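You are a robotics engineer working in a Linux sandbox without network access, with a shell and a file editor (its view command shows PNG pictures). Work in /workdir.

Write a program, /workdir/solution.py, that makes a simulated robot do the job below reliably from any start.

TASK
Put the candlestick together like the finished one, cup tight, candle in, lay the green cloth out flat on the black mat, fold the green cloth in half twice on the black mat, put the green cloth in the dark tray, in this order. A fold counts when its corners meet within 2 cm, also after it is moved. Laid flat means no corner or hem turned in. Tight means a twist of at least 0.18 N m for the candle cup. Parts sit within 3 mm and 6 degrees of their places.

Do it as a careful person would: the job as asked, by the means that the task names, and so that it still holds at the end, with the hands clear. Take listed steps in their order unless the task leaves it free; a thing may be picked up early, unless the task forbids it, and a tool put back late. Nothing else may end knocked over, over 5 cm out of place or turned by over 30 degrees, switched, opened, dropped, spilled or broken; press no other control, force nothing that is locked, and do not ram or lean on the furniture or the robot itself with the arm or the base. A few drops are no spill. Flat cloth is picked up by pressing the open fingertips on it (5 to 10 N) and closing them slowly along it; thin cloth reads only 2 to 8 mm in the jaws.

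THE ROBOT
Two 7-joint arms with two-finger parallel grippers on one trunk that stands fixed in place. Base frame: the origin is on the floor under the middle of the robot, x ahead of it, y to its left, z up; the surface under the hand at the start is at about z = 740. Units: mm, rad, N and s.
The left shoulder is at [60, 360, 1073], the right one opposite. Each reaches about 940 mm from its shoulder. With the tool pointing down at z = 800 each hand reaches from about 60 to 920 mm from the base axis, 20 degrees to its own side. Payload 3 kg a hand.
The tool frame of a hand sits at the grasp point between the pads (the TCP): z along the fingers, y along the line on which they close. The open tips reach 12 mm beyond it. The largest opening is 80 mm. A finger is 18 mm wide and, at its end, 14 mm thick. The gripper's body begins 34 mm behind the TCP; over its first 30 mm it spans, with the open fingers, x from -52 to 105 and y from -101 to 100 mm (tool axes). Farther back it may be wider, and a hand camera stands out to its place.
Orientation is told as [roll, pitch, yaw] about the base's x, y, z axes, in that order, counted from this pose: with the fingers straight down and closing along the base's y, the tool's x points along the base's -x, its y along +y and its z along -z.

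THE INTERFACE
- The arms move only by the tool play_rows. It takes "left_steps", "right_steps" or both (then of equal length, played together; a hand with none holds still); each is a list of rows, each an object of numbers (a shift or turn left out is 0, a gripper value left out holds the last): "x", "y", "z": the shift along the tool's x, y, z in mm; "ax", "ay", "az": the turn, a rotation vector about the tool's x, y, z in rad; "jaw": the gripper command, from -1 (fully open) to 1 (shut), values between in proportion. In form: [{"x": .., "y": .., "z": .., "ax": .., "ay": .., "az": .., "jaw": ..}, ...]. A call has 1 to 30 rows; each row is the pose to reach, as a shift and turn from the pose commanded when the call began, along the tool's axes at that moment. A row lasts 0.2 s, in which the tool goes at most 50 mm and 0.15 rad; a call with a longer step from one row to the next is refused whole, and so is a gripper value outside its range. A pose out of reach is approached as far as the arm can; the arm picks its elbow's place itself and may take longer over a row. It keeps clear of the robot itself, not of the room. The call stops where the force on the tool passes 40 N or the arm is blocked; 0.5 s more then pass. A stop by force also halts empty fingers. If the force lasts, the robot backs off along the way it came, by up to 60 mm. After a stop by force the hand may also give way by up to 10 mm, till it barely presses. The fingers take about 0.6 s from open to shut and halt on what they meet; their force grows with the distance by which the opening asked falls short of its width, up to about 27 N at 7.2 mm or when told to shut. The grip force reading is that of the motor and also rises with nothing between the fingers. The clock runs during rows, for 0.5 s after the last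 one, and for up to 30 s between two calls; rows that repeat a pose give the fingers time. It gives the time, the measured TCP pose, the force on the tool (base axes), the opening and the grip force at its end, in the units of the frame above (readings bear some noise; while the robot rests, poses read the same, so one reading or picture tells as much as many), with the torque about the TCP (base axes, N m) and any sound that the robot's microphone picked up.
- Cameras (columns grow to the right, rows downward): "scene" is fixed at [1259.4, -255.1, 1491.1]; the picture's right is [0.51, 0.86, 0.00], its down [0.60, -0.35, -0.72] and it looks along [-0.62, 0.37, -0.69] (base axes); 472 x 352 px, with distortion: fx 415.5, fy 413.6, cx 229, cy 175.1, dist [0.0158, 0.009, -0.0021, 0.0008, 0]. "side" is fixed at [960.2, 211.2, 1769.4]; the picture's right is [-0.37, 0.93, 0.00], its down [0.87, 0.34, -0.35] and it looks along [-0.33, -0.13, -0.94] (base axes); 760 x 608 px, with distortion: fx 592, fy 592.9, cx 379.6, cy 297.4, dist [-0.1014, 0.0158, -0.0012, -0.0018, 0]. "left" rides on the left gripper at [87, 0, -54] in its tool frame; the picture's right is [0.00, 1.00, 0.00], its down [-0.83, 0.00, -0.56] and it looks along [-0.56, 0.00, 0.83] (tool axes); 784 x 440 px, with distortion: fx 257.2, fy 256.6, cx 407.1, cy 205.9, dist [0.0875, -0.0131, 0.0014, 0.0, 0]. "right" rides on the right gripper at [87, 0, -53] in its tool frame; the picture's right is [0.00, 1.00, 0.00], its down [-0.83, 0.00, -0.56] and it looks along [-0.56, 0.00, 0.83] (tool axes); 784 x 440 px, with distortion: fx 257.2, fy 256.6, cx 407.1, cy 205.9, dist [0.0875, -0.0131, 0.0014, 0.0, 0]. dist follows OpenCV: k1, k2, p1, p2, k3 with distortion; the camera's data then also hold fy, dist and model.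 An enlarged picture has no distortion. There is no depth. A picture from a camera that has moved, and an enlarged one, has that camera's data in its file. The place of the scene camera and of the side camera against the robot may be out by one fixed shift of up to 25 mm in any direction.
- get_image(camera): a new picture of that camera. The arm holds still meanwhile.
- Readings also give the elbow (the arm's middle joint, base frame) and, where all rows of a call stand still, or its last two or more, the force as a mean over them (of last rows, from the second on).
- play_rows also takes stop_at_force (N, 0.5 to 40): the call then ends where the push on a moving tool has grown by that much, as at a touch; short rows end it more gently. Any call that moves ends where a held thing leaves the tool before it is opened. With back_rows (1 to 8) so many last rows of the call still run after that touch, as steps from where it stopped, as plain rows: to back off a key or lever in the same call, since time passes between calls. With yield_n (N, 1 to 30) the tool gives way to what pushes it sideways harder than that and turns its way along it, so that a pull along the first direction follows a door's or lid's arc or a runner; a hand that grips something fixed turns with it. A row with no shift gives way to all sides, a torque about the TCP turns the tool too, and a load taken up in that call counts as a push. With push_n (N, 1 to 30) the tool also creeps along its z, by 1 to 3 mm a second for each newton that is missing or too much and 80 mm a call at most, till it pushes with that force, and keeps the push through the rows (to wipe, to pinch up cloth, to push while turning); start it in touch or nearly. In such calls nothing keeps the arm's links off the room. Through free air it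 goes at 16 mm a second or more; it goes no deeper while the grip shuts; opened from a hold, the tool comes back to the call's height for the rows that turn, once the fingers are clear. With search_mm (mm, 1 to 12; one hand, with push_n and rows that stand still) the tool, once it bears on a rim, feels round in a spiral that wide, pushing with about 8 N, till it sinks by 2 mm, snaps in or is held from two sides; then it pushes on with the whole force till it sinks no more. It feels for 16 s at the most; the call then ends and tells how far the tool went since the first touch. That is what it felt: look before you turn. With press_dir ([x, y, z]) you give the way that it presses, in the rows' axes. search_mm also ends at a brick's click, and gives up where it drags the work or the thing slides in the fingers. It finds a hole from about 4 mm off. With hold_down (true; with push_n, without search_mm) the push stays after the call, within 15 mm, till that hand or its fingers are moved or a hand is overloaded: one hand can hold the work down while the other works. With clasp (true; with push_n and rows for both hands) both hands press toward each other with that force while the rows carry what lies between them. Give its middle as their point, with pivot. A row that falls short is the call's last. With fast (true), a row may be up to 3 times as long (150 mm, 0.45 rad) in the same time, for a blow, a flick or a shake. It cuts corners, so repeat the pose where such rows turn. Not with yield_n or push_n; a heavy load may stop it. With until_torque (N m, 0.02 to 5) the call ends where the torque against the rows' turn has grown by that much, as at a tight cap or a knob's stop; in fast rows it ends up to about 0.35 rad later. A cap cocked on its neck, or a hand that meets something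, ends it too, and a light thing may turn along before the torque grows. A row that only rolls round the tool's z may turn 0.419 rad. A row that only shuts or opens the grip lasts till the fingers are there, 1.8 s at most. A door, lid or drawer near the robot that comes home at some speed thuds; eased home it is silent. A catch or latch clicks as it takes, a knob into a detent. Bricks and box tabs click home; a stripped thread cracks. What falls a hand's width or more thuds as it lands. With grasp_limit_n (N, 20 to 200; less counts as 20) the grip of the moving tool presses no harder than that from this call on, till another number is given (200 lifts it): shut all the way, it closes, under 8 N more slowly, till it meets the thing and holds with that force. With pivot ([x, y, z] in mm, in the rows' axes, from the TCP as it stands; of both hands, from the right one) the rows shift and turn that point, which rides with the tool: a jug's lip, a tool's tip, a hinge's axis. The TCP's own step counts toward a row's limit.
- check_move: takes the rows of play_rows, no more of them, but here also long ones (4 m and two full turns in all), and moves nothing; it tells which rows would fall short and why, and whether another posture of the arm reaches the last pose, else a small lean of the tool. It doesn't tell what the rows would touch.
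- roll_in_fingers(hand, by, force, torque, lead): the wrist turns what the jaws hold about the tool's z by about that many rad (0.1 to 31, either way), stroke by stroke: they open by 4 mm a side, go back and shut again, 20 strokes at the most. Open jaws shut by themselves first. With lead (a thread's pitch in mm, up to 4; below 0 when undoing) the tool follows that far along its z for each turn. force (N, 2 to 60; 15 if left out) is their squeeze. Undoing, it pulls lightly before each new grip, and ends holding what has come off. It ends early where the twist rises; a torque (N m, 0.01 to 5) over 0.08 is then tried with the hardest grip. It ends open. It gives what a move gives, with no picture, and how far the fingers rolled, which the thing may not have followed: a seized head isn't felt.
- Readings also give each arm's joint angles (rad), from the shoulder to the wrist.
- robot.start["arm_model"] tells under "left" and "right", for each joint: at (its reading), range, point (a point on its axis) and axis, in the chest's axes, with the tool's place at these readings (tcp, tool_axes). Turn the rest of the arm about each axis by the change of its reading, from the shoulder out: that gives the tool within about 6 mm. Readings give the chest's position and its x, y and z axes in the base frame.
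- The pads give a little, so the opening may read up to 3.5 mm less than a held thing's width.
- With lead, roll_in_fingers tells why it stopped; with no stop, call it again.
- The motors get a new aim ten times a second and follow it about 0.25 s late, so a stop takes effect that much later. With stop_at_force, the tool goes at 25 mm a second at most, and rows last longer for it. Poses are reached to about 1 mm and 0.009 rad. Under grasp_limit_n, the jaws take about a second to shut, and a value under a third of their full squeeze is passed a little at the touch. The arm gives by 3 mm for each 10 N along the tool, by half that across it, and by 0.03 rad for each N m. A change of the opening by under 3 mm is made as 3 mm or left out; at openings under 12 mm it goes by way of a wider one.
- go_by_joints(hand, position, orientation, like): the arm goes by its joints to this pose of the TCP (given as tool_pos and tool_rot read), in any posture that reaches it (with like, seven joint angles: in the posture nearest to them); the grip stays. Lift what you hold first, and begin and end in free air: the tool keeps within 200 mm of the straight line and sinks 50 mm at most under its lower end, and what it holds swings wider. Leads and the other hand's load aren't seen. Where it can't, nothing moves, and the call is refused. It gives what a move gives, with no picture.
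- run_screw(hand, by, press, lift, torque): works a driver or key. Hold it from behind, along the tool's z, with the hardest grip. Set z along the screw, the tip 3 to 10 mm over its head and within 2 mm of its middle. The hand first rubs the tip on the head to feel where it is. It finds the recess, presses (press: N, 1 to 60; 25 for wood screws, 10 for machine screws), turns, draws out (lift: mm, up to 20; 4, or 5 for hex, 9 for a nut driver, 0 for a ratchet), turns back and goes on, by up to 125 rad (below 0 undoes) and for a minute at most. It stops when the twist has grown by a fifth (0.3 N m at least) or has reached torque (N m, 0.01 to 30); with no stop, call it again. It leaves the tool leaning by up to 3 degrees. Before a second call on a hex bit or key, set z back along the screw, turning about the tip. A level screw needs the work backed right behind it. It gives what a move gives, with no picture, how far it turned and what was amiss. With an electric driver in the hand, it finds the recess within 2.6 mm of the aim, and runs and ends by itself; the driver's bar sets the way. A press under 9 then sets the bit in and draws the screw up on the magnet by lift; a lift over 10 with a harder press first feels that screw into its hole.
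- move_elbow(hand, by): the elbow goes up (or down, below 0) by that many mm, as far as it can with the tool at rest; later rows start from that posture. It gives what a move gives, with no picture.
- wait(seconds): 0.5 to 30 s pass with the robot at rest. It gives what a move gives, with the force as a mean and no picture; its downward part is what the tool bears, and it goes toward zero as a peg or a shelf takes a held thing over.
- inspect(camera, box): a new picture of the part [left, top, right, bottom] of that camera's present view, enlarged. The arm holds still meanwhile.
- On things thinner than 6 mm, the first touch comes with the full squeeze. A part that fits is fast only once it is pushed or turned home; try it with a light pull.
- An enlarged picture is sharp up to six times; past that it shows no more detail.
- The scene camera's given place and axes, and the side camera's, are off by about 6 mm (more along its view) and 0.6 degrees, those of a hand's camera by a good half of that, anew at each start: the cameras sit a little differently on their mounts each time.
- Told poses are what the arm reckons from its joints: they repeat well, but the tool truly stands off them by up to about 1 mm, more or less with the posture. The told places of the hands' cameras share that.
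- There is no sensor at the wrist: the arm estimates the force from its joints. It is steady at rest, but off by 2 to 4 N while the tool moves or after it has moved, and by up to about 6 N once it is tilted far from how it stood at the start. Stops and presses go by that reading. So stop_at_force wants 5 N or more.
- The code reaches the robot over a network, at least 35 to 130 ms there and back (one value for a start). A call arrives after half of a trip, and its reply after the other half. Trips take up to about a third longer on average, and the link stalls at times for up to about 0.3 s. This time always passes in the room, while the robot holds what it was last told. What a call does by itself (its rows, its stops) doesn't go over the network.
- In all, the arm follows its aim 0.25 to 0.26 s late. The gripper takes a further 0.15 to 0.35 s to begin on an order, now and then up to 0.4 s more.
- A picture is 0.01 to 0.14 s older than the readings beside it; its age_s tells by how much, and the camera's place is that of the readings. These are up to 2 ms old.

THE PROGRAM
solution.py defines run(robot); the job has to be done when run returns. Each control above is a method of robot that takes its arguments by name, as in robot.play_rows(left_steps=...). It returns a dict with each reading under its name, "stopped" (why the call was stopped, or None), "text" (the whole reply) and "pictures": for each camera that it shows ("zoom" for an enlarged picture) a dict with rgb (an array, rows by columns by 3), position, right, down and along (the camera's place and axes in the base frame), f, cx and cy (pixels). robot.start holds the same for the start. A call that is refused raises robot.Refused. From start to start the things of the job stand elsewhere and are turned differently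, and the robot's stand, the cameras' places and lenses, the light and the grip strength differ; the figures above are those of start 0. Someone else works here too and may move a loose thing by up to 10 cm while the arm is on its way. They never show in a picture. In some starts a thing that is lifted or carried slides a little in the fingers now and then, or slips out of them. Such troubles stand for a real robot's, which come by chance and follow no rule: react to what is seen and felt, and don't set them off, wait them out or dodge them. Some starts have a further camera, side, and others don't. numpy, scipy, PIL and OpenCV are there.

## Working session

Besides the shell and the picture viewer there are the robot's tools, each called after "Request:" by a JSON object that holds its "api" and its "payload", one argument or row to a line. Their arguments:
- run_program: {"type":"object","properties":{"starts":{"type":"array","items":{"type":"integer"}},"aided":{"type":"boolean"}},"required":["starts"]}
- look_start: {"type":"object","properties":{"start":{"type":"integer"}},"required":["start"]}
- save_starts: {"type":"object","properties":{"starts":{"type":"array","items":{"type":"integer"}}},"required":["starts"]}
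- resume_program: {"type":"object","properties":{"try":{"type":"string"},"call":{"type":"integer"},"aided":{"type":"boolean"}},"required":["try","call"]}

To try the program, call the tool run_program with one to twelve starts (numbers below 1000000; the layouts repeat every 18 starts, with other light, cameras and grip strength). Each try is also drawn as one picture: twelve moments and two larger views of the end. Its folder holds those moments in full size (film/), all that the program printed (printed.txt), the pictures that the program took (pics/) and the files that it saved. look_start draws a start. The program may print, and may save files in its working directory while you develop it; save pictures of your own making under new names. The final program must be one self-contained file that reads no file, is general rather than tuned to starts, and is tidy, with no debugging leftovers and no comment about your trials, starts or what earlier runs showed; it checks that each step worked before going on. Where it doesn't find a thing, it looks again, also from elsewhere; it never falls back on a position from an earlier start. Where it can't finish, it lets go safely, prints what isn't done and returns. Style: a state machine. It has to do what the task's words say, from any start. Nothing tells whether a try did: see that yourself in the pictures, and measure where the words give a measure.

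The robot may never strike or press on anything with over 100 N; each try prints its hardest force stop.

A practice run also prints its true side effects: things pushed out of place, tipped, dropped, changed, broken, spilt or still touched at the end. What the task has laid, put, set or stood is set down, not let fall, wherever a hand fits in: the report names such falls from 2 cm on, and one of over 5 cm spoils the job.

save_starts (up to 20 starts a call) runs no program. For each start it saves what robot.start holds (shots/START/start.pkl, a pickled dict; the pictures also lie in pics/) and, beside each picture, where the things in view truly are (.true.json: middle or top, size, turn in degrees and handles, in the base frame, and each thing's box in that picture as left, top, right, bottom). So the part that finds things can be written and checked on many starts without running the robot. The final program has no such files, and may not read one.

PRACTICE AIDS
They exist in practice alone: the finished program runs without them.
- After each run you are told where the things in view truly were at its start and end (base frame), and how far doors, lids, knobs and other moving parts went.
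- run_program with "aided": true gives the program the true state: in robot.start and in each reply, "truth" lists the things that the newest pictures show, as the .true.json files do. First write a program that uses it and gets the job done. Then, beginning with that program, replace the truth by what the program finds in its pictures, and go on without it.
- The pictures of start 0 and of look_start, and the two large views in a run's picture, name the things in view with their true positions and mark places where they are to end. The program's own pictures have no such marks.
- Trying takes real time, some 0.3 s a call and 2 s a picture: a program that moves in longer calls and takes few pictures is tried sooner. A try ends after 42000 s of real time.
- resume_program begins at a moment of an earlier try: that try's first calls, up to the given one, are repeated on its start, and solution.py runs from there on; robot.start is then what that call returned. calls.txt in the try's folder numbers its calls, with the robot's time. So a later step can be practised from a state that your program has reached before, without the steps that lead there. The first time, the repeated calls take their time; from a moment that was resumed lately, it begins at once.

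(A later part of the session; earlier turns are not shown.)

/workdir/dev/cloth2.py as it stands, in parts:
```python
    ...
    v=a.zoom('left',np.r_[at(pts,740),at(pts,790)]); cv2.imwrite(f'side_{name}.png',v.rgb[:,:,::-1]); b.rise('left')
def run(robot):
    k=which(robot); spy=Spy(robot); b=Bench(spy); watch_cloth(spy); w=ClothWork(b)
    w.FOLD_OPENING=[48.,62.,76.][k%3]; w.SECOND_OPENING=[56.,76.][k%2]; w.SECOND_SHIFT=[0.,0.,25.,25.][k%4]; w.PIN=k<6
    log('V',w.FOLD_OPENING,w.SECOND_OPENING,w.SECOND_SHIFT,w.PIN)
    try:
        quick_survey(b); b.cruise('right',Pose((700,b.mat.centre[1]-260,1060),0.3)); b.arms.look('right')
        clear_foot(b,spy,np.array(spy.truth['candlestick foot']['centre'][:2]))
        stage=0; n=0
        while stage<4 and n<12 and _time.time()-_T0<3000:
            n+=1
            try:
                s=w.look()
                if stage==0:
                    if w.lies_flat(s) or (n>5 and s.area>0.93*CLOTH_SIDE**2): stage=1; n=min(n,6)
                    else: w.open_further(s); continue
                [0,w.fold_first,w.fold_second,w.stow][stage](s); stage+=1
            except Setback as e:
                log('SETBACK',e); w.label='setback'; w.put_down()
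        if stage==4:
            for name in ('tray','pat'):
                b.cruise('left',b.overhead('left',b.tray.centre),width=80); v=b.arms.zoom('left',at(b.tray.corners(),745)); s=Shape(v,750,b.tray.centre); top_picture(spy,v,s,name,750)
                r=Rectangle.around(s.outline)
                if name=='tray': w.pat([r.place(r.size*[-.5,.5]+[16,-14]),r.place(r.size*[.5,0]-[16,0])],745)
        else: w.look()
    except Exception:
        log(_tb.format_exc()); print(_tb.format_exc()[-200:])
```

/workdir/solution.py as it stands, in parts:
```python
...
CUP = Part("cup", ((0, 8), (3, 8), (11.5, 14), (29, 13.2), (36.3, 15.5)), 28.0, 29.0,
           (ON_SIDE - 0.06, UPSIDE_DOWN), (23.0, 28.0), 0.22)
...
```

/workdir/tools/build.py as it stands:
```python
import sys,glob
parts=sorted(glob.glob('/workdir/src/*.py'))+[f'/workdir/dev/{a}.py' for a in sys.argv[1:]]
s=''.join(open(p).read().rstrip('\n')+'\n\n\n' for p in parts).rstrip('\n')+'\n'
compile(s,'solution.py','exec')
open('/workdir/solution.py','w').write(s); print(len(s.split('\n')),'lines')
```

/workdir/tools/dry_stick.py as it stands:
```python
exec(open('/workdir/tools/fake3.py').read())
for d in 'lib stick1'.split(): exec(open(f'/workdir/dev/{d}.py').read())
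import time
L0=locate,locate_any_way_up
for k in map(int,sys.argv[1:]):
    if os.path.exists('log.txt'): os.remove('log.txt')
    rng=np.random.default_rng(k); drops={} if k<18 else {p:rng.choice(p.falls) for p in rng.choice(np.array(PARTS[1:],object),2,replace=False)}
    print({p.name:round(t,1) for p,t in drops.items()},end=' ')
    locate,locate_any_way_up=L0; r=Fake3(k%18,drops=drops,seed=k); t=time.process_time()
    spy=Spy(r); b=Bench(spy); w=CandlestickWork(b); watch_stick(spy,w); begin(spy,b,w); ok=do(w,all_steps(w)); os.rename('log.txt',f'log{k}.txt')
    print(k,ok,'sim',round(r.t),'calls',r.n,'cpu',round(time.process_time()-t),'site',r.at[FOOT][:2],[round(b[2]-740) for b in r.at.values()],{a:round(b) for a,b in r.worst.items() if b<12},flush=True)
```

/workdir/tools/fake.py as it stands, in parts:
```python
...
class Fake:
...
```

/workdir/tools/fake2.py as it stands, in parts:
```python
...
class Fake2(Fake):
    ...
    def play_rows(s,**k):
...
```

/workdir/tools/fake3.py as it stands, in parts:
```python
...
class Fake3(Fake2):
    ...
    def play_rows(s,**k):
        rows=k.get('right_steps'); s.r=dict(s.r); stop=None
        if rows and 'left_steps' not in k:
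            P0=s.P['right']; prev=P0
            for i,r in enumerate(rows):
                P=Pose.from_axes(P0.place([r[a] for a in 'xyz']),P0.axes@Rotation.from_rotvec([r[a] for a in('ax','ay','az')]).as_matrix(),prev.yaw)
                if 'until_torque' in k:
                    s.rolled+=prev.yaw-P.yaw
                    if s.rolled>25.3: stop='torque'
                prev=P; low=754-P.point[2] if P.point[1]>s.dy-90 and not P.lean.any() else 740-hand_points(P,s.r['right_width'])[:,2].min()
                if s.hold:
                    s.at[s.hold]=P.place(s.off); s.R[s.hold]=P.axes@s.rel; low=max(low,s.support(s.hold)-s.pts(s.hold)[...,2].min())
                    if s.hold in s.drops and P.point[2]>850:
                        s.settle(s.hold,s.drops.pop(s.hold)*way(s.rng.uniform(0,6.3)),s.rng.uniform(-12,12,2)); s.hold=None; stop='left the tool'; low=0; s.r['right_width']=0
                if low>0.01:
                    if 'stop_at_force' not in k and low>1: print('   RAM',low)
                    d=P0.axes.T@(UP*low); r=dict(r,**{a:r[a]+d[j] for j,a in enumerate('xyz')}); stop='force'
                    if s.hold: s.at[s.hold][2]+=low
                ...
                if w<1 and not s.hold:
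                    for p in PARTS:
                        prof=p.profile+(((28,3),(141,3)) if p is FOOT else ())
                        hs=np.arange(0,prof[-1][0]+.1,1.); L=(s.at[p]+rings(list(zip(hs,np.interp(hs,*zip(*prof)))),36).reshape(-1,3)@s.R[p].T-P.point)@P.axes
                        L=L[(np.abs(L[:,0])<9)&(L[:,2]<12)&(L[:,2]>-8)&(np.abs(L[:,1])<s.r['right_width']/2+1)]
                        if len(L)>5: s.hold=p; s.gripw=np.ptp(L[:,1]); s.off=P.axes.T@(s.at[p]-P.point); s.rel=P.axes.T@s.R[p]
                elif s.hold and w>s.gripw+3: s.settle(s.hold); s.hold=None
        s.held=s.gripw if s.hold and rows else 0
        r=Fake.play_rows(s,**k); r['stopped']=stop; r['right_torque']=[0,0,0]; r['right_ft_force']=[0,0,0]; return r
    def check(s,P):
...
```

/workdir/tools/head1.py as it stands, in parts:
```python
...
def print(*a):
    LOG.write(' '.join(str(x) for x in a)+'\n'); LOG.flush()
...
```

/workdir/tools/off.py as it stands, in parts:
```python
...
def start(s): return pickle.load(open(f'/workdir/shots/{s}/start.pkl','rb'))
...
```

```bash
cd /workdir; python - <<'EOF'
p='tools/fake3.py'; s=open(p).read()
s=s.replace("""                if 'until_torque' in k:
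                    s.rolled+=prev.yaw-P.yaw
                    if s.rolled>25.3: stop='torque'
""","""                if s.hold is CUP and 'push_n' in k: s.rolled+=prev.yaw-P.yaw
""").replace("r['right_torque']=[0,0,0]","r['right_torque']=[0,0,0.3*(s.rolled>25.6 and s.hold is CUP)]")
open(p,'w').write(s)
EOF
python tools/build.py lib dbg cloth3; python -c "import ast;ast.parse(open('solution.py').read())"; cp -r src /tmp/src_015
(cd /tmp/w && timeout 3000 python /workdir/tools/dry_stick.py 0 2 3 5 8 11 14 17 18 19 20 25 26 > /tmp/dry_stick.out 2>&1 &)
```

```text
2229 lines
```

Request:
{"api": "run_program", "payload": {
  "starts": [0,1,2,3,4,5,6,7,8,9,10,11],
  "aided": true
}}

```text
start 0: the program ran to its end; ended at 0 s after 0 calls; force stops 0; side effects: none; picture: runs/015_start0/film.png
truly, at the start (base frame, mm): candlestick foot middle [786.0, -171.0, 810.0], turned -88.0 degrees; brass ball middle [637.0, -140.0, 753.0], turned -65.0 degrees; brass stem middle [710.0, -231.0, 765.0], turned -103.0 degrees; brass collar middle [877.0, -162.0, 748.0], turned -92.0 degrees; drip pan middle [631.0, -229.0, 748.0], turned -99.0 degrees; red candle middle [869.0, -250.0, 790.0], turned -60.0 degrees; candle cup middle [701.0, -284.0, 758.0], turned 167.0 degrees; green cloth middle [759.0, 109.0, 764.0], its own corners [[753.0, 122.0, 743.0], [726.0, 14.0, 744.0], [723.0, 123.0, 762.0], [767.0, 234.0, 743.0]], 20% lying open; black mat top [760.0, 90.0, 742.0], turned -90.0 degrees; dark tray top [755.0, 400.0, 745.0], turned -90.0 degrees; mallet rest middle [700.0, -382.0, 768.0], turned -90.0 degrees; mallet rest middle [700.0, -438.0, 768.0], turned -90.0 degrees; gong post middle [850.0, -382.0, 857.0], turned -90.0 degrees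; red crest middle [772.0, -410.0, 771.0], turned -90.0 degrees; gong post middle [850.0, -438.0, 857.0], turned -90.0 degrees; drilled parts block middle [775.0, -410.0, 751.0], turned -90.0 degrees
truly, at the end (base frame, mm): candlestick foot middle [786.0, -171.0, 810.0], turned -88.0 degrees; brass ball middle [637.0, -140.0, 753.0], turned -65.0 degrees; brass stem middle [710.0, -231.0, 765.0], turned -103.0 degrees; brass collar middle [877.0, -162.0, 748.0], turned -92.0 degrees; drip pan middle [631.0, -229.0, 748.0], turned -99.0 degrees; red candle middle [869.0, -250.0, 790.0], turned -60.0 degrees; candle cup middle [701.0, -284.0, 758.0], turned 167.0 degrees; green cloth middle [759.0, 109.0, 764.0], its own corners [[753.0, 122.0, 743.0], [726.0, 14.0, 744.0], [723.0, 123.0, 762.0], [767.0, 234.0, 743.0]], 20% lying open; black mat top [760.0, 90.0, 742.0], turned -90.0 degrees; dark tray top [755.0, 400.0, 745.0], turned -90.0 degrees; mallet rest middle [700.0, -382.0, 768.0], turned -90.0 degrees; mallet rest middle [700.0, -438.0, 768.0], turned -90.0 degrees; gong post middle [850.0, -382.0, 857.0], turned -90.0 degrees; red crest middle [772.0, -410.0, 771.0], turned -90.0 degrees; gong post middle [850.0, -438.0, 857.0], turned -90.0 degrees; drilled parts block middle [775.0, -410.0, 751.0], turned -90.0 degrees
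e "solution.py", line 2195, in run
    quick_survey(b); b.cruise('right',Pose((700,b.mat.centre[1]-260,1060),0.3)); b.arms.look('right')
    ^^^^^^^^^^^^
NameError: name 'quick_survey' is not defined

start 1: the program ran to its end; ended at 0 s after 0 calls; force stops 0; side effects: none; picture: runs/015_start1/film.png
truly, at the start (base frame, mm): candlestick foot middle [778.0, -172.0, 810.0], turned -103.0 degrees; brass ball middle [650.0, -143.0, 753.0], turned -101.0 degrees; brass stem middle [687.0, -214.0, 765.0], turned -78.0 degrees; brass collar middle [905.0, -156.0, 748.0], turned -72.0 degrees; drip pan middle [618.0, -211.0, 748.0], turned -103.0 degrees; red candle middle [770.0, -260.0, 790.0], turned -84.0 degrees; candle cup middle [784.0, -311.0, 758.0], turned -156.0 degrees; green cloth middle [759.0, 109.0, 764.0], its own corners [[753.0, 122.0, 743.0], [726.0, 15.0, 744.0], [723.0, 123.0, 762.0], [767.0, 234.0, 743.0]], 20% lying open; black mat top [760.0, 90.0, 742.0], turned -90.0 degrees; dark tray top [755.0, 400.0, 745.0], turned -90.0 degrees; mallet rest middle [700.0, -382.0, 768.0], turned -90.0 degrees; gong post middle [850.0, -382.0, 857.0], turned -90.0 degrees; mallet rest middle [700.0, -438.0, 768.0], turned -90.0 degrees; red crest middle [772.0, -410.0, 771.0], turned -90.0 degrees; gong post middle [850.0, -438.0, 857.0], turned -90.0 degrees; drilled parts block middle [775.0, -410.0, 751.0], turned -90.0 degrees
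truly, at the end (base frame, mm): candlestick foot middle [778.0, -172.0, 810.0], turned -103.0 degrees; brass ball middle [650.0, -143.0, 753.0], turned -101.0 degrees; brass stem middle [687.0, -214.0, 765.0], turned -78.0 degrees; brass collar middle [905.0, -156.0, 748.0], turned -72.0 degrees; drip pan middle [618.0, -211.0, 748.0], turned -103.0 degrees; red candle middle [770.0, -260.0, 790.0], turned -84.0 degrees; candle cup middle [784.0, -311.0, 758.0], turned -156.0 degrees; green cloth middle [759.0, 109.0, 764.0], its own corners [[753.0, 122.0, 743.0], [726.0, 15.0, 744.0], [723.0, 123.0, 762.0], [767.0, 234.0, 743.0]], 20% lying open; black mat top [760.0, 90.0, 742.0], turned -90.0 degrees; dark tray top [755.0, 400.0, 745.0], turned -90.0 degrees; mallet rest middle [700.0, -382.0, 768.0], turned -90.0 degrees; gong post middle [850.0, -382.0, 857.0], turned -90.0 degrees; mallet rest middle [700.0, -438.0, 768.0], turned -90.0 degrees; red crest middle [772.0, -410.0, 771.0], turned -90.0 degrees; gong post middle [850.0, -438.0, 857.0], turned -90.0 degrees; drilled parts block middle [775.0, -410.0, 751.0], turned -90.0 degrees
e "solution.py", line 2195, in run
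    quick_survey(b); b.cruise('right',Pose((700,b.mat.centre[1]-260,1060),0.3)); b.arms.look('right')
    ^^^^^^^^^^^^
NameError: name 'quick_survey' is not defined

start 2: the program ran to its end; ended at 0 s after 0 calls; force stops 0; side effects: none; picture: runs/015_start2/film.png
truly, at the start (base frame, mm): candlestick foot middle [761.0, -153.0, 810.0], turned -91.0 degrees; brass ball middle [630.0, -135.0, 753.0], turned -76.0 degrees; brass stem middle [751.0, -245.0, 765.0], turned -60.0 degrees; brass collar middle [903.0, -138.0, 748.0], turned -90.0 degrees; drip pan middle [645.0, -265.0, 748.0], turned -109.0 degrees; red candle middle [841.0, -257.0, 790.0], turned -95.0 degrees; candle cup middle [920.0, -277.0, 758.0], turned -178.0 degrees; green cloth middle [759.0, 109.0, 764.0], its own corners [[753.0, 122.0, 743.0], [726.0, 14.0, 744.0], [723.0, 123.0, 762.0], [767.0, 234.0, 743.0]], 20% lying open; black mat top [760.0, 90.0, 742.0], turned -90.0 degrees; dark tray top [755.0, 400.0, 745.0], turned -90.0 degrees; gong post middle [850.0, -382.0, 857.0], turned -90.0 degrees; mallet rest middle [700.0, -382.0, 768.0], turned -90.0 degrees; gong post middle [850.0, -438.0, 857.0], turned -90.0 degrees; dark tray middle [755.0, 400.0, 752.0], turned -90.0 degrees; red crest middle [772.0, -410.0, 771.0], turned -90.0 degrees; mallet rest middle [700.0, -438.0, 768.0], turned -90.0 degrees
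truly, at the end (base frame, mm): candlestick foot middle [761.0, -153.0, 810.0], turned -91.0 degrees; brass ball middle [630.0, -135.0, 753.0], turned -76.0 degrees; brass stem middle [751.0, -245.0, 765.0], turned -60.0 degrees; brass collar middle [903.0, -138.0, 748.0], turned -90.0 degrees; drip pan middle [645.0, -265.0, 748.0], turned -109.0 degrees; red candle middle [841.0, -257.0, 790.0], turned -95.0 degrees; candle cup middle [920.0, -277.0, 758.0], turned -178.0 degrees; green cloth middle [759.0, 109.0, 764.0], its own corners [[753.0, 122.0, 743.0], [726.0, 14.0, 744.0], [723.0, 123.0, 762.0], [767.0, 234.0, 743.0]], 20% lying open; black mat top [760.0, 90.0, 742.0], turned -90.0 degrees; dark tray top [755.0, 400.0, 745.0], turned -90.0 degrees; gong post middle [850.0, -382.0, 857.0], turned -90.0 degrees; mallet rest middle [700.0, -382.0, 768.0], turned -90.0 degrees; gong post middle [850.0, -438.0, 857.0], turned -90.0 degrees; dark tray middle [755.0, 400.0, 752.0], turned -90.0 degrees; red crest middle [772.0, -410.0, 771.0], turned -90.0 degrees; mallet rest middle [700.0, -438.0, 768.0], turned -90.0 degrees
e "solution.py", line 2195, in run
    quick_survey(b); b.cruise('right',Pose((700,b.mat.centre[1]-260,1060),0.3)); b.arms.look('right')
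    ^^^^^^^^^^^^
NameError: name 'quick_survey' is not defined

start 3: the program ran to its end; ended at 0 s after 0 calls; force stops 0; side effects: none; picture: runs/015_start3/film.png
truly, at the start (base frame, mm): candlestick foot middle [750.0, -54.0, 810.0], turned -89.0 degrees; brass ball middle [649.0, -52.0, 753.0], turned -109.0 degrees; brass stem middle [724.0, -203.0, 765.0], turned -60.0 degrees; brass collar middle [846.0, -50.0, 748.0], turned -106.0 degrees; drip pan middle [632.0, -159.0, 748.0], turned -112.0 degrees; red candle middle [894.0, -57.0, 790.0], turned -68.0 degrees; candle cup middle [754.0, -148.0, 758.0], turned -166.0 degrees; green cloth middle [759.0, 209.0, 764.0], its own corners [[753.0, 222.0, 743.0], [726.0, 114.0, 744.0], [723.0, 223.0, 762.0], [767.0, 334.0, 743.0]], 20% lying open; black mat top [760.0, 190.0, 742.0], turned -90.0 degrees; dark tray top [755.0, 500.0, 745.0], turned -90.0 degrees; gong post middle [850.0, -282.0, 857.0], turned -90.0 degrees; mallet rest middle [700.0, -282.0, 768.0], turned -90.0 degrees; gong post middle [850.0, -338.0, 857.0], turned -90.0 degrees; red crest middle [772.0, -310.0, 771.0], turned -90.0 degrees; mallet rest middle [700.0, -338.0, 768.0], turned -90.0 degrees; dark tray middle [755.0, 500.0, 752.0], turned -90.0 degrees
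truly, at the end (base frame, mm): candlestick foot middle [750.0, -54.0, 810.0], turned -89.0 degrees; brass ball middle [649.0, -52.0, 753.0], turned -109.0 degrees; brass stem middle [724.0, -203.0, 765.0], turned -60.0 degrees; brass collar middle [846.0, -50.0, 748.0], turned -106.0 degrees; drip pan middle [632.0, -159.0, 748.0], turned -112.0 degrees; red candle middle [894.0, -57.0, 790.0], turned -68.0 degrees; candle cup middle [754.0, -148.0, 758.0], turned -166.0 degrees; green cloth middle [759.0, 209.0, 764.0], its own corners [[753.0, 222.0, 743.0], [726.0, 114.0, 744.0], [723.0, 223.0, 762.0], [767.0, 334.0, 743.0]], 20% lying open; black mat top [760.0, 190.0, 742.0], turned -90.0 degrees; dark tray top [755.0, 500.0, 745.0], turned -90.0 degrees; gong post middle [850.0, -282.0, 857.0], turned -90.0 degrees; mallet rest middle [700.0, -282.0, 768.0], turned -90.0 degrees; gong post middle [850.0, -338.0, 857.0], turned -90.0 degrees; red crest middle [772.0, -310.0, 771.0], turned -90.0 degrees; mallet rest middle [700.0, -338.0, 768.0], turned -90.0 degrees; dark tray middle [755.0, 500.0, 752.0], turned -90.0 degrees
e "solution.py", line 2195, in run
    quick_survey(b); b.cruise('right',Pose((700,b.mat.centre[1]-260,1060),0.3)); b.arms.look('right')
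    ^^^^^^^^^^^^
NameError: name 'quick_survey' is not defined

start 4: the program ran to its end; ended at 0 s after 0 calls; force stops 0; side effects: none; picture: runs/015_start4/film.png
truly, at the start (base frame, mm): candlestick foot middle [802.0, -175.0, 810.0], turned -93.0 degrees; brass ball middle [597.0, -134.0, 753.0], turned -108.0 degrees; brass stem middle [730.0, -310.0, 765.0], turned -113.0 degrees; brass collar middle [882.0, -125.0, 748.0], turned -80.0 degrees; drip pan middle [675.0, -161.0, 748.0], turned -59.0 degrees; red candle middle [907.0, -193.0, 790.0], turned -119.0 degrees; candle cup middle [805.0, -271.0, 758.0], turned -169.0 degrees; green cloth middle [759.0, 109.0, 764.0], its own corners [[753.0, 122.0, 743.0], [726.0, 14.0, 744.0], [723.0, 123.0, 762.0], [767.0, 234.0, 743.0]], 20% lying open; black mat top [760.0, 90.0, 742.0], turned -90.0 degrees; dark tray top [755.0, 400.0, 745.0], turned -90.0 degrees; dark tray middle [755.0, 400.0, 752.0], turned -90.0 degrees; mallet rest middle [700.0, -382.0, 768.0], turned -90.0 degrees; mallet rest middle [700.0, -438.0, 768.0], turned -90.0 degrees; gong post middle [850.0, -382.0, 857.0], turned -90.0 degrees; red crest middle [772.0, -410.0, 771.0], turned -90.0 degrees; gong post middle [850.0, -438.0, 857.0], turned -90.0 degrees
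truly, at the end (base frame, mm): candlestick foot middle [802.0, -175.0, 810.0], turned -93.0 degrees; brass ball middle [597.0, -134.0, 753.0], turned -108.0 degrees; brass stem middle [730.0, -310.0, 765.0], turned -113.0 degrees; brass collar middle [882.0, -125.0, 748.0], turned -80.0 degrees; drip pan middle [675.0, -161.0, 748.0], turned -59.0 degrees; red candle middle [907.0, -193.0, 790.0], turned -119.0 degrees; candle cup middle [805.0, -271.0, 758.0], turned -169.0 degrees; green cloth middle [759.0, 109.0, 764.0], its own corners [[753.0, 122.0, 743.0], [726.0, 14.0, 744.0], [723.0, 123.0, 762.0], [767.0, 234.0, 743.0]], 20% lying open; black mat top [760.0, 90.0, 742.0], turned -90.0 degrees; dark tray top [755.0, 400.0, 745.0], turned -90.0 degrees; dark tray middle [755.0, 400.0, 752.0], turned -90.0 degrees; mallet rest middle [700.0, -382.0, 768.0], turned -90.0 degrees; mallet rest middle [700.0, -438.0, 768.0], turned -90.0 degrees; gong post middle [850.0, -382.0, 857.0], turned -90.0 degrees; red crest middle [772.0, -410.0, 771.0], turned -90.0 degrees; gong post middle [850.0, -438.0, 857.0], turned -90.0 degrees
e "solution.py", line 2195, in run
    quick_survey(b); b.cruise('right',Pose((700,b.mat.centre[1]-260,1060),0.3)); b.arms.look('right')
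    ^^^^^^^^^^^^
NameError: name 'quick_survey' is not defined

start 5: the program ran to its end; ended at 0 s after 0 calls; force stops 0; side effects: none; picture: runs/015_start5/film.png
truly, at the start (base frame, mm): candlestick foot middle [792.0, -161.0, 810.0], turned -88.0 degrees; brass ball middle [597.0, -129.0, 753.0], turned -91.0 degrees; brass stem middle [744.0, -265.0, 765.0], turned -63.0 degrees; brass collar middle [886.0, -165.0, 748.0], turned -97.0 degrees; drip pan middle [641.0, -238.0, 748.0], turned -123.0 degrees; red candle middle [935.0, -218.0, 790.0], turned -104.0 degrees; candle cup middle [819.0, -266.0, 758.0], turned -153.0 degrees; green cloth middle [759.0, 109.0, 764.0], its own corners [[753.0, 122.0, 743.0], [726.0, 14.0, 744.0], [723.0, 123.0, 762.0], [767.0, 234.0, 743.0]], 20% lying open; black mat top [760.0, 90.0, 742.0], turned -90.0 degrees; dark tray top [755.0, 400.0, 745.0], turned -90.0 degrees; mallet rest middle [700.0, -382.0, 768.0], turned -90.0 degrees; gong post middle [850.0, -382.0, 857.0], turned -90.0 degrees; mallet rest middle [700.0, -438.0, 768.0], turned -90.0 degrees; red crest middle [772.0, -410.0, 771.0], turned -90.0 degrees; gong post middle [850.0, -438.0, 857.0], turned -90.0 degrees; drilled parts block middle [775.0, -410.0, 751.0], turned -90.0 degrees
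truly, at the end (base frame, mm): candlestick foot middle [792.0, -161.0, 810.0], turned -88.0 degrees; brass ball middle [597.0, -129.0, 753.0], turned -91.0 degrees; brass stem middle [744.0, -265.0, 765.0], turned -63.0 degrees; brass collar middle [886.0, -165.0, 748.0], turned -97.0 degrees; drip pan middle [641.0, -238.0, 748.0], turned -123.0 degrees; red candle middle [935.0, -218.0, 790.0], turned -104.0 degrees; candle cup middle [819.0, -266.0, 758.0], turned -153.0 degrees; green cloth middle [759.0, 109.0, 764.0], its own corners [[753.0, 122.0, 743.0], [726.0, 14.0, 744.0], [723.0, 123.0, 762.0], [767.0, 234.0, 743.0]], 20% lying open; black mat top [760.0, 90.0, 742.0], turned -90.0 degrees; dark tray top [755.0, 400.0, 745.0], turned -90.0 degrees; mallet rest middle [700.0, -382.0, 768.0], turned -90.0 degrees; gong post middle [850.0, -382.0, 857.0], turned -90.0 degrees; mallet rest middle [700.0, -438.0, 768.0], turned -90.0 degrees; red crest middle [772.0, -410.0, 771.0], turned -90.0 degrees; gong post middle [850.0, -438.0, 857.0], turned -90.0 degrees; drilled parts block middle [775.0, -410.0, 751.0], turned -90.0 degrees
e "solution.py", line 2195, in run
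    quick_survey(b); b.cruise('right',Pose((700,b.mat.centre[1]-260,1060),0.3)); b.arms.look('right')
    ^^^^^^^^^^^^
NameError: name 'quick_survey' is not defined

start 6: the program ran to its end; ended at 0 s after 0 calls; force stops 0; side effects: none; picture: runs/015_start6/film.png
truly, at the start (base frame, mm): candlestick foot middle [776.0, -167.0, 810.0], turned -98.0 degrees; brass ball middle [605.0, -139.0, 753.0], turned -121.0 degrees; brass stem middle [718.0, -300.0, 765.0], turned -96.0 degrees; brass collar middle [921.0, -166.0, 748.0], turned -104.0 degrees; drip pan middle [635.0, -209.0, 748.0], turned -96.0 degrees; red candle middle [770.0, -255.0, 790.0], turned -113.0 degrees; candle cup middle [700.0, -254.0, 758.0], turned -177.0 degrees; green cloth middle [759.0, 109.0, 764.0], its own corners [[753.0, 122.0, 743.0], [726.0, 14.0, 744.0], [723.0, 123.0, 762.0], [767.0, 234.0, 743.0]], 20% lying open; black mat top [760.0, 90.0, 742.0], turned -90.0 degrees; dark tray top [755.0, 400.0, 745.0], turned -90.0 degrees; mallet rest middle [700.0, -382.0, 768.0], turned -90.0 degrees; mallet rest middle [700.0, -438.0, 768.0], turned -90.0 degrees; red crest middle [772.0, -410.0, 771.0], turned -90.0 degrees; gong post middle [850.0, -382.0, 857.0], turned -90.0 degrees; drilled parts block middle [775.0, -410.0, 751.0], turned -90.0 degrees; gong post middle [850.0, -438.0, 857.0], turned -90.0 degrees
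truly, at the end (base frame, mm): candlestick foot middle [776.0, -167.0, 810.0], turned -98.0 degrees; brass ball middle [605.0, -139.0, 753.0], turned -121.0 degrees; brass stem middle [718.0, -300.0, 765.0], turned -96.0 degrees; brass collar middle [921.0, -166.0, 748.0], turned -104.0 degrees; drip pan middle [635.0, -209.0, 748.0], turned -96.0 degrees; red candle middle [770.0, -255.0, 790.0], turned -113.0 degrees; candle cup middle [700.0, -254.0, 758.0], turned -177.0 degrees; green cloth middle [759.0, 109.0, 764.0], its own corners [[753.0, 122.0, 743.0], [726.0, 14.0, 744.0], [723.0, 123.0, 762.0], [767.0, 234.0, 743.0]], 20% lying open; black mat top [760.0, 90.0, 742.0], turned -90.0 degrees; dark tray top [755.0, 400.0, 745.0], turned -90.0 degrees; mallet rest middle [700.0, -382.0, 768.0], turned -90.0 degrees; mallet rest middle [700.0, -438.0, 768.0], turned -90.0 degrees; red crest middle [772.0, -410.0, 771.0], turned -90.0 degrees; gong post middle [850.0, -382.0, 857.0], turned -90.0 degrees; drilled parts block middle [775.0, -410.0, 751.0], turned -90.0 degrees; gong post middle [850.0, -438.0, 857.0], turned -90.0 degrees
e "solution.py", line 2195, in run
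    quick_survey(b); b.cruise('right',Pose((700,b.mat.centre[1]-260,1060),0.3)); b.arms.look('right')
    ^^^^^^^^^^^^
NameError: name 'quick_survey' is not defined

start 7: the program ran to its end; ended at 0 s after 0 calls; force stops 0; side effects: none; picture: runs/015_start7/film.png
truly, at the start (base frame, mm): candlestick foot middle [788.0, -171.0, 810.0], turned -104.0 degrees; brass ball middle [604.0, -146.0, 753.0], turned -73.0 degrees; brass stem middle [658.0, -173.0, 765.0], turned -86.0 degrees; brass collar middle [881.0, -145.0, 748.0], turned -109.0 degrees; drip pan middle [611.0, -259.0, 748.0], turned -108.0 degrees; red candle middle [929.0, -175.0, 790.0], turned -50.0 degrees; candle cup middle [768.0, -292.0, 758.0], turned -173.0 degrees; green cloth middle [759.0, 109.0, 764.0], its own corners [[753.0, 122.0, 743.0], [726.0, 14.0, 744.0], [723.0, 123.0, 762.0], [767.0, 234.0, 743.0]], 20% lying open; black mat top [760.0, 90.0, 742.0], turned -90.0 degrees; dark tray top [755.0, 400.0, 745.0], turned -90.0 degrees; mallet rest middle [700.0, -382.0, 768.0], turned -90.0 degrees; gong post middle [850.0, -382.0, 857.0], turned -90.0 degrees; mallet rest middle [700.0, -438.0, 768.0], turned -90.0 degrees; red crest middle [772.0, -410.0, 771.0], turned -90.0 degrees; gong post middle [850.0, -438.0, 857.0], turned -90.0 degrees; drilled parts block middle [775.0, -410.0, 751.0], turned -90.0 degrees
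truly, at the end (base frame, mm): candlestick foot middle [788.0, -171.0, 810.0], turned -104.0 degrees; brass ball middle [604.0, -146.0, 753.0], turned -73.0 degrees; brass stem middle [658.0, -173.0, 765.0], turned -86.0 degrees; brass collar middle [881.0, -145.0, 748.0], turned -109.0 degrees; drip pan middle [611.0, -259.0, 748.0], turned -108.0 degrees; red candle middle [929.0, -175.0, 790.0], turned -50.0 degrees; candle cup middle [768.0, -292.0, 758.0], turned -173.0 degrees; green cloth middle [759.0, 109.0, 764.0], its own corners [[753.0, 122.0, 743.0], [726.0, 14.0, 744.0], [723.0, 123.0, 762.0], [767.0, 234.0, 743.0]], 20% lying open; black mat top [760.0, 90.0, 742.0], turned -90.0 degrees; dark tray top [755.0, 400.0, 745.0], turned -90.0 degrees; mallet rest middle [700.0, -382.0, 768.0], turned -90.0 degrees; gong post middle [850.0, -382.0, 857.0], turned -90.0 degrees; mallet rest middle [700.0, -438.0, 768.0], turned -90.0 degrees; red crest middle [772.0, -410.0, 771.0], turned -90.0 degrees; gong post middle [850.0, -438.0, 857.0], turned -90.0 degrees; drilled parts block middle [775.0, -410.0, 751.0], turned -90.0 degrees
e "solution.py", line 2195, in run
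    quick_survey(b); b.cruise('right',Pose((700,b.mat.centre[1]-260,1060),0.3)); b.arms.look('right')
    ^^^^^^^^^^^^
NameError: name 'quick_survey' is not defined

start 8: the program ran to its end; ended at 0 s after 0 calls; force stops 0; side effects: none; picture: runs/015_start8/film.png
truly, at the start (base frame, mm): candlestick foot middle [783.0, -178.0, 810.0], turned -88.0 degrees; brass ball middle [670.0, -135.0, 753.0], turned -76.0 degrees; brass stem middle [682.0, -235.0, 765.0], turned -89.0 degrees; brass collar middle [867.0, -145.0, 748.0], turned -85.0 degrees; drip pan middle [607.0, -235.0, 748.0], turned -105.0 degrees; red candle middle [861.0, -258.0, 790.0], turned -101.0 degrees; candle cup middle [692.0, -297.0, 758.0], turned -163.0 degrees; green cloth middle [759.0, 109.0, 764.0], its own corners [[753.0, 122.0, 743.0], [726.0, 14.0, 744.0], [723.0, 123.0, 762.0], [767.0, 234.0, 743.0]], 20% lying open; black mat top [760.0, 90.0, 742.0], turned -90.0 degrees; dark tray top [755.0, 400.0, 745.0], turned -90.0 degrees; mallet rest middle [700.0, -382.0, 768.0], turned -90.0 degrees; gong post middle [850.0, -382.0, 857.0], turned -90.0 degrees; mallet rest middle [700.0, -438.0, 768.0], turned -90.0 degrees; gong post middle [850.0, -438.0, 857.0], turned -90.0 degrees; red crest middle [772.0, -410.0, 771.0], turned -90.0 degrees; dark tray middle [755.0, 400.0, 752.0], turned -90.0 degrees
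truly, at the end (base frame, mm): candlestick foot middle [783.0, -178.0, 810.0], turned -88.0 degrees; brass ball middle [670.0, -135.0, 753.0], turned -76.0 degrees; brass stem middle [682.0, -235.0, 765.0], turned -89.0 degrees; brass collar middle [867.0, -145.0, 748.0], turned -85.0 degrees; drip pan middle [607.0, -235.0, 748.0], turned -105.0 degrees; red candle middle [861.0, -258.0, 790.0], turned -101.0 degrees; candle cup middle [692.0, -297.0, 758.0], turned -163.0 degrees; green cloth middle [759.0, 109.0, 764.0], its own corners [[753.0, 122.0, 743.0], [726.0, 14.0, 744.0], [723.0, 123.0, 762.0], [767.0, 234.0, 743.0]], 20% lying open; black mat top [760.0, 90.0, 742.0], turned -90.0 degrees; dark tray top [755.0, 400.0, 745.0], turned -90.0 degrees; mallet rest middle [700.0, -382.0, 768.0], turned -90.0 degrees; gong post middle [850.0, -382.0, 857.0], turned -90.0 degrees; mallet rest middle [700.0, -438.0, 768.0], turned -90.0 degrees; gong post middle [850.0, -438.0, 857.0], turned -90.0 degrees; red crest middle [772.0, -410.0, 771.0], turned -90.0 degrees; dark tray middle [755.0, 400.0, 752.0], turned -90.0 degrees
e "solution.py", line 2195, in run
    quick_survey(b); b.cruise('right',Pose((700,b.mat.centre[1]-260,1060),0.3)); b.arms.look('right')
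    ^^^^^^^^^^^^
NameError: name 'quick_survey' is not defined

start 9: the program ran to its end; ended at 0 s after 0 calls; force stops 0; side effects: none; picture: runs/015_start9/film.png
truly, at the start (base frame, mm): candlestick foot middle [794.0, -161.0, 810.0], turned -96.0 degrees; brass ball middle [637.0, -141.0, 753.0], turned -94.0 degrees; brass stem middle [701.0, -277.0, 765.0], turned -103.0 degrees; brass collar middle [916.0, -132.0, 748.0], turned -125.0 degrees; drip pan middle [655.0, -218.0, 748.0], turned -83.0 degrees; red candle middle [854.0, -245.0, 790.0], turned -60.0 degrees; candle cup middle [791.0, -249.0, 758.0], turned 146.0 degrees; green cloth middle [759.0, 109.0, 764.0], its own corners [[753.0, 122.0, 743.0], [726.0, 14.0, 744.0], [723.0, 123.0, 762.0], [767.0, 234.0, 743.0]], 20% lying open; black mat top [760.0, 90.0, 742.0], turned -90.0 degrees; dark tray top [755.0, 400.0, 745.0], turned -90.0 degrees; mallet rest middle [700.0, -382.0, 768.0], turned -90.0 degrees; mallet rest middle [700.0, -438.0, 768.0], turned -90.0 degrees; gong post middle [850.0, -382.0, 857.0], turned -90.0 degrees; red crest middle [772.0, -410.0, 771.0], turned -90.0 degrees; gong post middle [850.0, -438.0, 857.0], turned -90.0 degrees; drilled parts block middle [775.0, -410.0, 751.0], turned -90.0 degrees
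truly, at the end (base frame, mm): candlestick foot middle [794.0, -161.0, 810.0], turned -96.0 degrees; brass ball middle [637.0, -141.0, 753.0], turned -94.0 degrees; brass stem middle [701.0, -277.0, 765.0], turned -103.0 degrees; brass collar middle [916.0, -132.0, 748.0], turned -125.0 degrees; drip pan middle [655.0, -218.0, 748.0], turned -83.0 degrees; red candle middle [854.0, -245.0, 790.0], turned -60.0 degrees; candle cup middle [791.0, -249.0, 758.0], turned 146.0 degrees; green cloth middle [759.0, 109.0, 764.0], its own corners [[753.0, 122.0, 743.0], [726.0, 14.0, 744.0], [723.0, 123.0, 762.0], [767.0, 234.0, 743.0]], 20% lying open; black mat top [760.0, 90.0, 742.0], turned -90.0 degrees; dark tray top [755.0, 400.0, 745.0], turned -90.0 degrees; mallet rest middle [700.0, -382.0, 768.0], turned -90.0 degrees; mallet rest middle [700.0, -438.0, 768.0], turned -90.0 degrees; gong post middle [850.0, -382.0, 857.0], turned -90.0 degrees; red crest middle [772.0, -410.0, 771.0], turned -90.0 degrees; gong post middle [850.0, -438.0, 857.0], turned -90.0 degrees; drilled parts block middle [775.0, -410.0, 751.0], turned -90.0 degrees
e "solution.py", line 2195, in run
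    quick_survey(b); b.cruise('right',Pose((700,b.mat.centre[1]-260,1060),0.3)); b.arms.look('right')
    ^^^^^^^^^^^^
NameError: name 'quick_survey' is not defined

start 10: the program ran to its end; ended at 0 s after 0 calls; force stops 0; side effects: none; picture: runs/015_start10/film.png
truly, at the start (base frame, mm): candlestick foot middle [795.0, -171.0, 810.0], turned -98.0 degrees; brass ball middle [695.0, -153.0, 753.0], turned -121.0 degrees; brass stem middle [716.0, -269.0, 765.0], turned -54.0 degrees; brass collar middle [907.0, -149.0, 748.0], turned -98.0 degrees; drip pan middle [631.0, -262.0, 748.0], turned -104.0 degrees; red candle middle [909.0, -249.0, 790.0], turned -89.0 degrees; candle cup middle [810.0, -291.0, 758.0], turned 163.0 degrees; green cloth middle [759.0, 109.0, 764.0], its own corners [[753.0, 122.0, 743.0], [726.0, 15.0, 744.0], [723.0, 123.0, 762.0], [767.0, 234.0, 743.0]], 20% lying open; black mat top [760.0, 90.0, 742.0], turned -90.0 degrees; dark tray top [755.0, 400.0, 745.0], turned -90.0 degrees; brass finial middle [655.0, -815.0, 759.0], turned 180.0 degrees; gong beam middle [686.0, -625.0, 749.0], turned -90.0 degrees; dark tray middle [755.0, 400.0, 752.0], turned -90.0 degrees
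truly, at the end (base frame, mm): candlestick foot middle [795.0, -171.0, 810.0], turned -98.0 degrees; brass ball middle [695.0, -153.0, 753.0], turned -121.0 degrees; brass stem middle [716.0, -269.0, 765.0], turned -54.0 degrees; brass collar middle [907.0, -149.0, 748.0], turned -98.0 degrees; drip pan middle [631.0, -262.0, 748.0], turned -104.0 degrees; red candle middle [909.0, -249.0, 790.0], turned -89.0 degrees; candle cup middle [810.0, -291.0, 758.0], turned 163.0 degrees; green cloth middle [759.0, 109.0, 764.0], its own corners [[753.0, 122.0, 743.0], [726.0, 15.0, 744.0], [723.0, 123.0, 762.0], [767.0, 234.0, 743.0]], 20% lying open; black mat top [760.0, 90.0, 742.0], turned -90.0 degrees; dark tray top [755.0, 400.0, 745.0], turned -90.0 degrees; brass finial middle [655.0, -815.0, 759.0], turned 180.0 degrees; gong beam middle [686.0, -625.0, 749.0], turned -90.0 degrees; dark tray middle [755.0, 400.0, 752.0], turned -90.0 degrees
e "solution.py", line 2195, in run
    quick_survey(b); b.cruise('right',Pose((700,b.mat.centre[1]-260,1060),0.3)); b.arms.look('right')
    ^^^^^^^^^^^^
NameError: name 'quick_survey' is not defined

start 11: the program ran to its end; ended at 0 s after 0 calls; force stops 0; side effects: none; picture: runs/015_start11/film.png
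truly, at the start (base frame, mm): candlestick foot middle [790.0, -166.0, 810.0], turned -101.0 degrees; brass ball middle [588.0, -130.0, 753.0], turned -102.0 degrees; brass stem middle [677.0, -268.0, 765.0], turned -57.0 degrees; brass collar middle [921.0, -164.0, 748.0], turned -98.0 degrees; drip pan middle [601.0, -223.0, 748.0], turned -75.0 degrees; red candle middle [821.0, -280.0, 790.0], turned -84.0 degrees; candle cup middle [684.0, -201.0, 758.0], turned -141.0 degrees; green cloth middle [759.0, 109.0, 764.0], its own corners [[753.0, 122.0, 743.0], [726.0, 14.0, 744.0], [723.0, 123.0, 762.0], [767.0, 234.0, 743.0]], 20% lying open; black mat top [760.0, 90.0, 742.0], turned -90.0 degrees; dark tray top [755.0, 400.0, 745.0], turned -90.0 degrees; brass finial middle [655.0, -815.0, 759.0], turned 180.0 degrees; brass finial middle [655.0, -880.0, 759.0], turned 180.0 degrees; gong beam middle [686.0, -625.0, 749.0], turned -90.0 degrees; mallet stand middle [745.0, -850.0, 752.0], turned -90.0 degrees; small mallet middle [745.0, -850.0, 764.0], turned -90.0 degrees; dark tray middle [755.0, 400.0, 752.0], turned -90.0 degrees
truly, at the end (base frame, mm): candlestick foot middle [790.0, -166.0, 810.0], turned -101.0 degrees; brass ball middle [588.0, -130.0, 753.0], turned -102.0 degrees; brass stem middle [677.0, -268.0, 765.0], turned -57.0 degrees; brass collar middle [921.0, -164.0, 748.0], turned -98.0 degrees; drip pan middle [601.0, -223.0, 748.0], turned -75.0 degrees; red candle middle [821.0, -280.0, 790.0], turned -84.0 degrees; candle cup middle [684.0, -201.0, 758.0], turned -141.0 degrees; green cloth middle [759.0, 109.0, 764.0], its own corners [[753.0, 122.0, 743.0], [726.0, 14.0, 744.0], [723.0, 123.0, 762.0], [767.0, 234.0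, 743.0]], 20% lying open; black mat top [760.0, 90.0, 742.0], turned -90.0 degrees; dark tray top [755.0, 400.0, 745.0], turned -90.0 degrees; brass finial middle [655.0, -815.0, 759.0], turned 180.0 degrees; brass finial middle [655.0, -880.0, 759.0], turned 180.0 degrees; gong beam middle [686.0, -625.0, 749.0], turned -90.0 degrees; mallet stand middle [745.0, -850.0, 752.0], turned -90.0 degrees; small mallet middle [745.0, -850.0, 764.0], turned -90.0 degrees; dark tray middle [755.0, 400.0, 752.0], turned -90.0 degrees
e "solution.py", line 2195, in run
    quick_survey(b); b.cruise('right',Pose((700,b.mat.centre[1]-260,1060),0.3)); b.arms.look('right')
    ^^^^^^^^^^^^
NameError: name 'quick_survey' is not defined
```

```bash
cd /workdir; python - <<'EOF'
s=open('dev/cloth2.py').read(); i=s.index('def run(robot)')
open('dev/dbg.py','a').write(s[:i]); open('dev/cloth2.py','w').write(s[i:])
open('tools/build.py','a').write('''
import symtable,builtins
_src=open('/workdir/solution.py').read(); _t=symtable.symtable(_src,'s','exec')
_top={s.get_name() for s in _t.get_symbols() if s.is_assigned() or s.is_imported() or s.is_namespace()}|set(dir(builtins))
def _walk(t):
    for s in t.get_symbols():
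        if s.is_referenced() and s.is_global() and s.get_name() not in _top: print('UNDEFINED',s.get_name(),'in',t.get_name())
    for c in t.get_children(): _walk(c)
_walk(_t)
if 'run' not in _top: print('NO run')
''')
EOF
python tools/build.py lib dbg cloth3; grep -n "def " dev/dbg.py | head -20; cat /tmp/dry_stick.out
cat > /tmp/d3.py <<'EOF'
exec(open('/workdir/tools/fake2.py').read())
for d in 'lib dbg cloth3'.split(): exec(open(f'/workdir/dev/{d}.py').read())
BUDGET=25
r=Fake2(0); r.start['truth']=[{'name':'candlestick foot','centre':[786,-171,810]},{'name':'green cloth','own_corners':[[700,0,742]]*4}]
r.play_rows=lambda **k: Fake.play_rows(r,**k)
run(r)
EOF
mkdir -p /tmp/w2; cd /tmp/w2; rm -f log.txt; timeout 200 python /tmp/d3.py | tail -5; grep -v "^  #" log.txt | head -20 | cut -c1-200
```

```text
2252 lines
2:def top_picture(spy,view,shape,label,z):
15:def watch_cloth(spy):
17:    def keep(self,view,z,around): self.view=view; self.z=z; init(self,view,z,around)
19:    def wrapm(name,after):
21:        def g(self,*a,**k):
28:def quick_survey(b):
42:def clear_foot(b,spy,foot):
47:def side_shot(spy,b,name,pts):
{}    reach! right [ 868.9 -250.  1058. ] 3.28 [0.1 0. ] -1
0 True sim 306 calls 209 cpu 35 site [ 605.1 -390.4] [0, 28, 54, 104, 120, 131, 146] {'table': 7, 'candle': 11}
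{} 2 True sim 328 calls 221 cpu 32 site [ 605.  -390.2] [0, 28, 54, 104, 120, 131, 146] {'box3': 10}
{} 3 True sim 308 calls 211 cpu 41 site [ 605.  -289.9] [0, 28, 54, 104, 120, 131, 146] {}
{} 5 True sim 303 calls 206 cpu 32 site [ 605.1 -390.1] [0, 28, 54, 104, 120, 131, 146] {}
{} 8 True sim 316 calls 211 cpu 32 site [ 604.9 -390.1] [0, 28, 54, 104, 120, 131, 146] {}
{} 11 True sim 290 calls 195 cpu 26 site [ 605.2 -390.1] [0, 28, 54, 104, 120, 131, 146] {'table': 11}
{} 14 True sim 309 calls 210 cpu 32 site [ 605.  -389.9] [0, 28, 54, 104, 120, 131, 146] {'table': 9}
{} 17 True sim 314 calls 211 cpu 29 site [ 605.  -390.3] [0, 28, 54, 104, 120, 131, 146] {'table': 9}
mat Rectangle(centre=array([759.7,  90.3]), size=array([363.9, 363.4]), yaw=np.float64(0.005216601616421696)) {'left': array([-2.8,  1.5, -3.3,  0.3,  6. , -7.5]), 'right': array([-3.8,  0.6, -5.2, -0
> look
SETBACK the cloth is not in view
> look
SETBACK the cloth is not in view
> look
SETBACK the cloth is not in view
> look
SETBACK the cloth is not in view
> look
SETBACK the cloth is not in view
> look
SETBACK the cloth is not in view
> look
SETBACK the cloth is not in view
> look
SETBACK the cloth is not in view
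> look
SETBACK the cloth is not in view
> look
```

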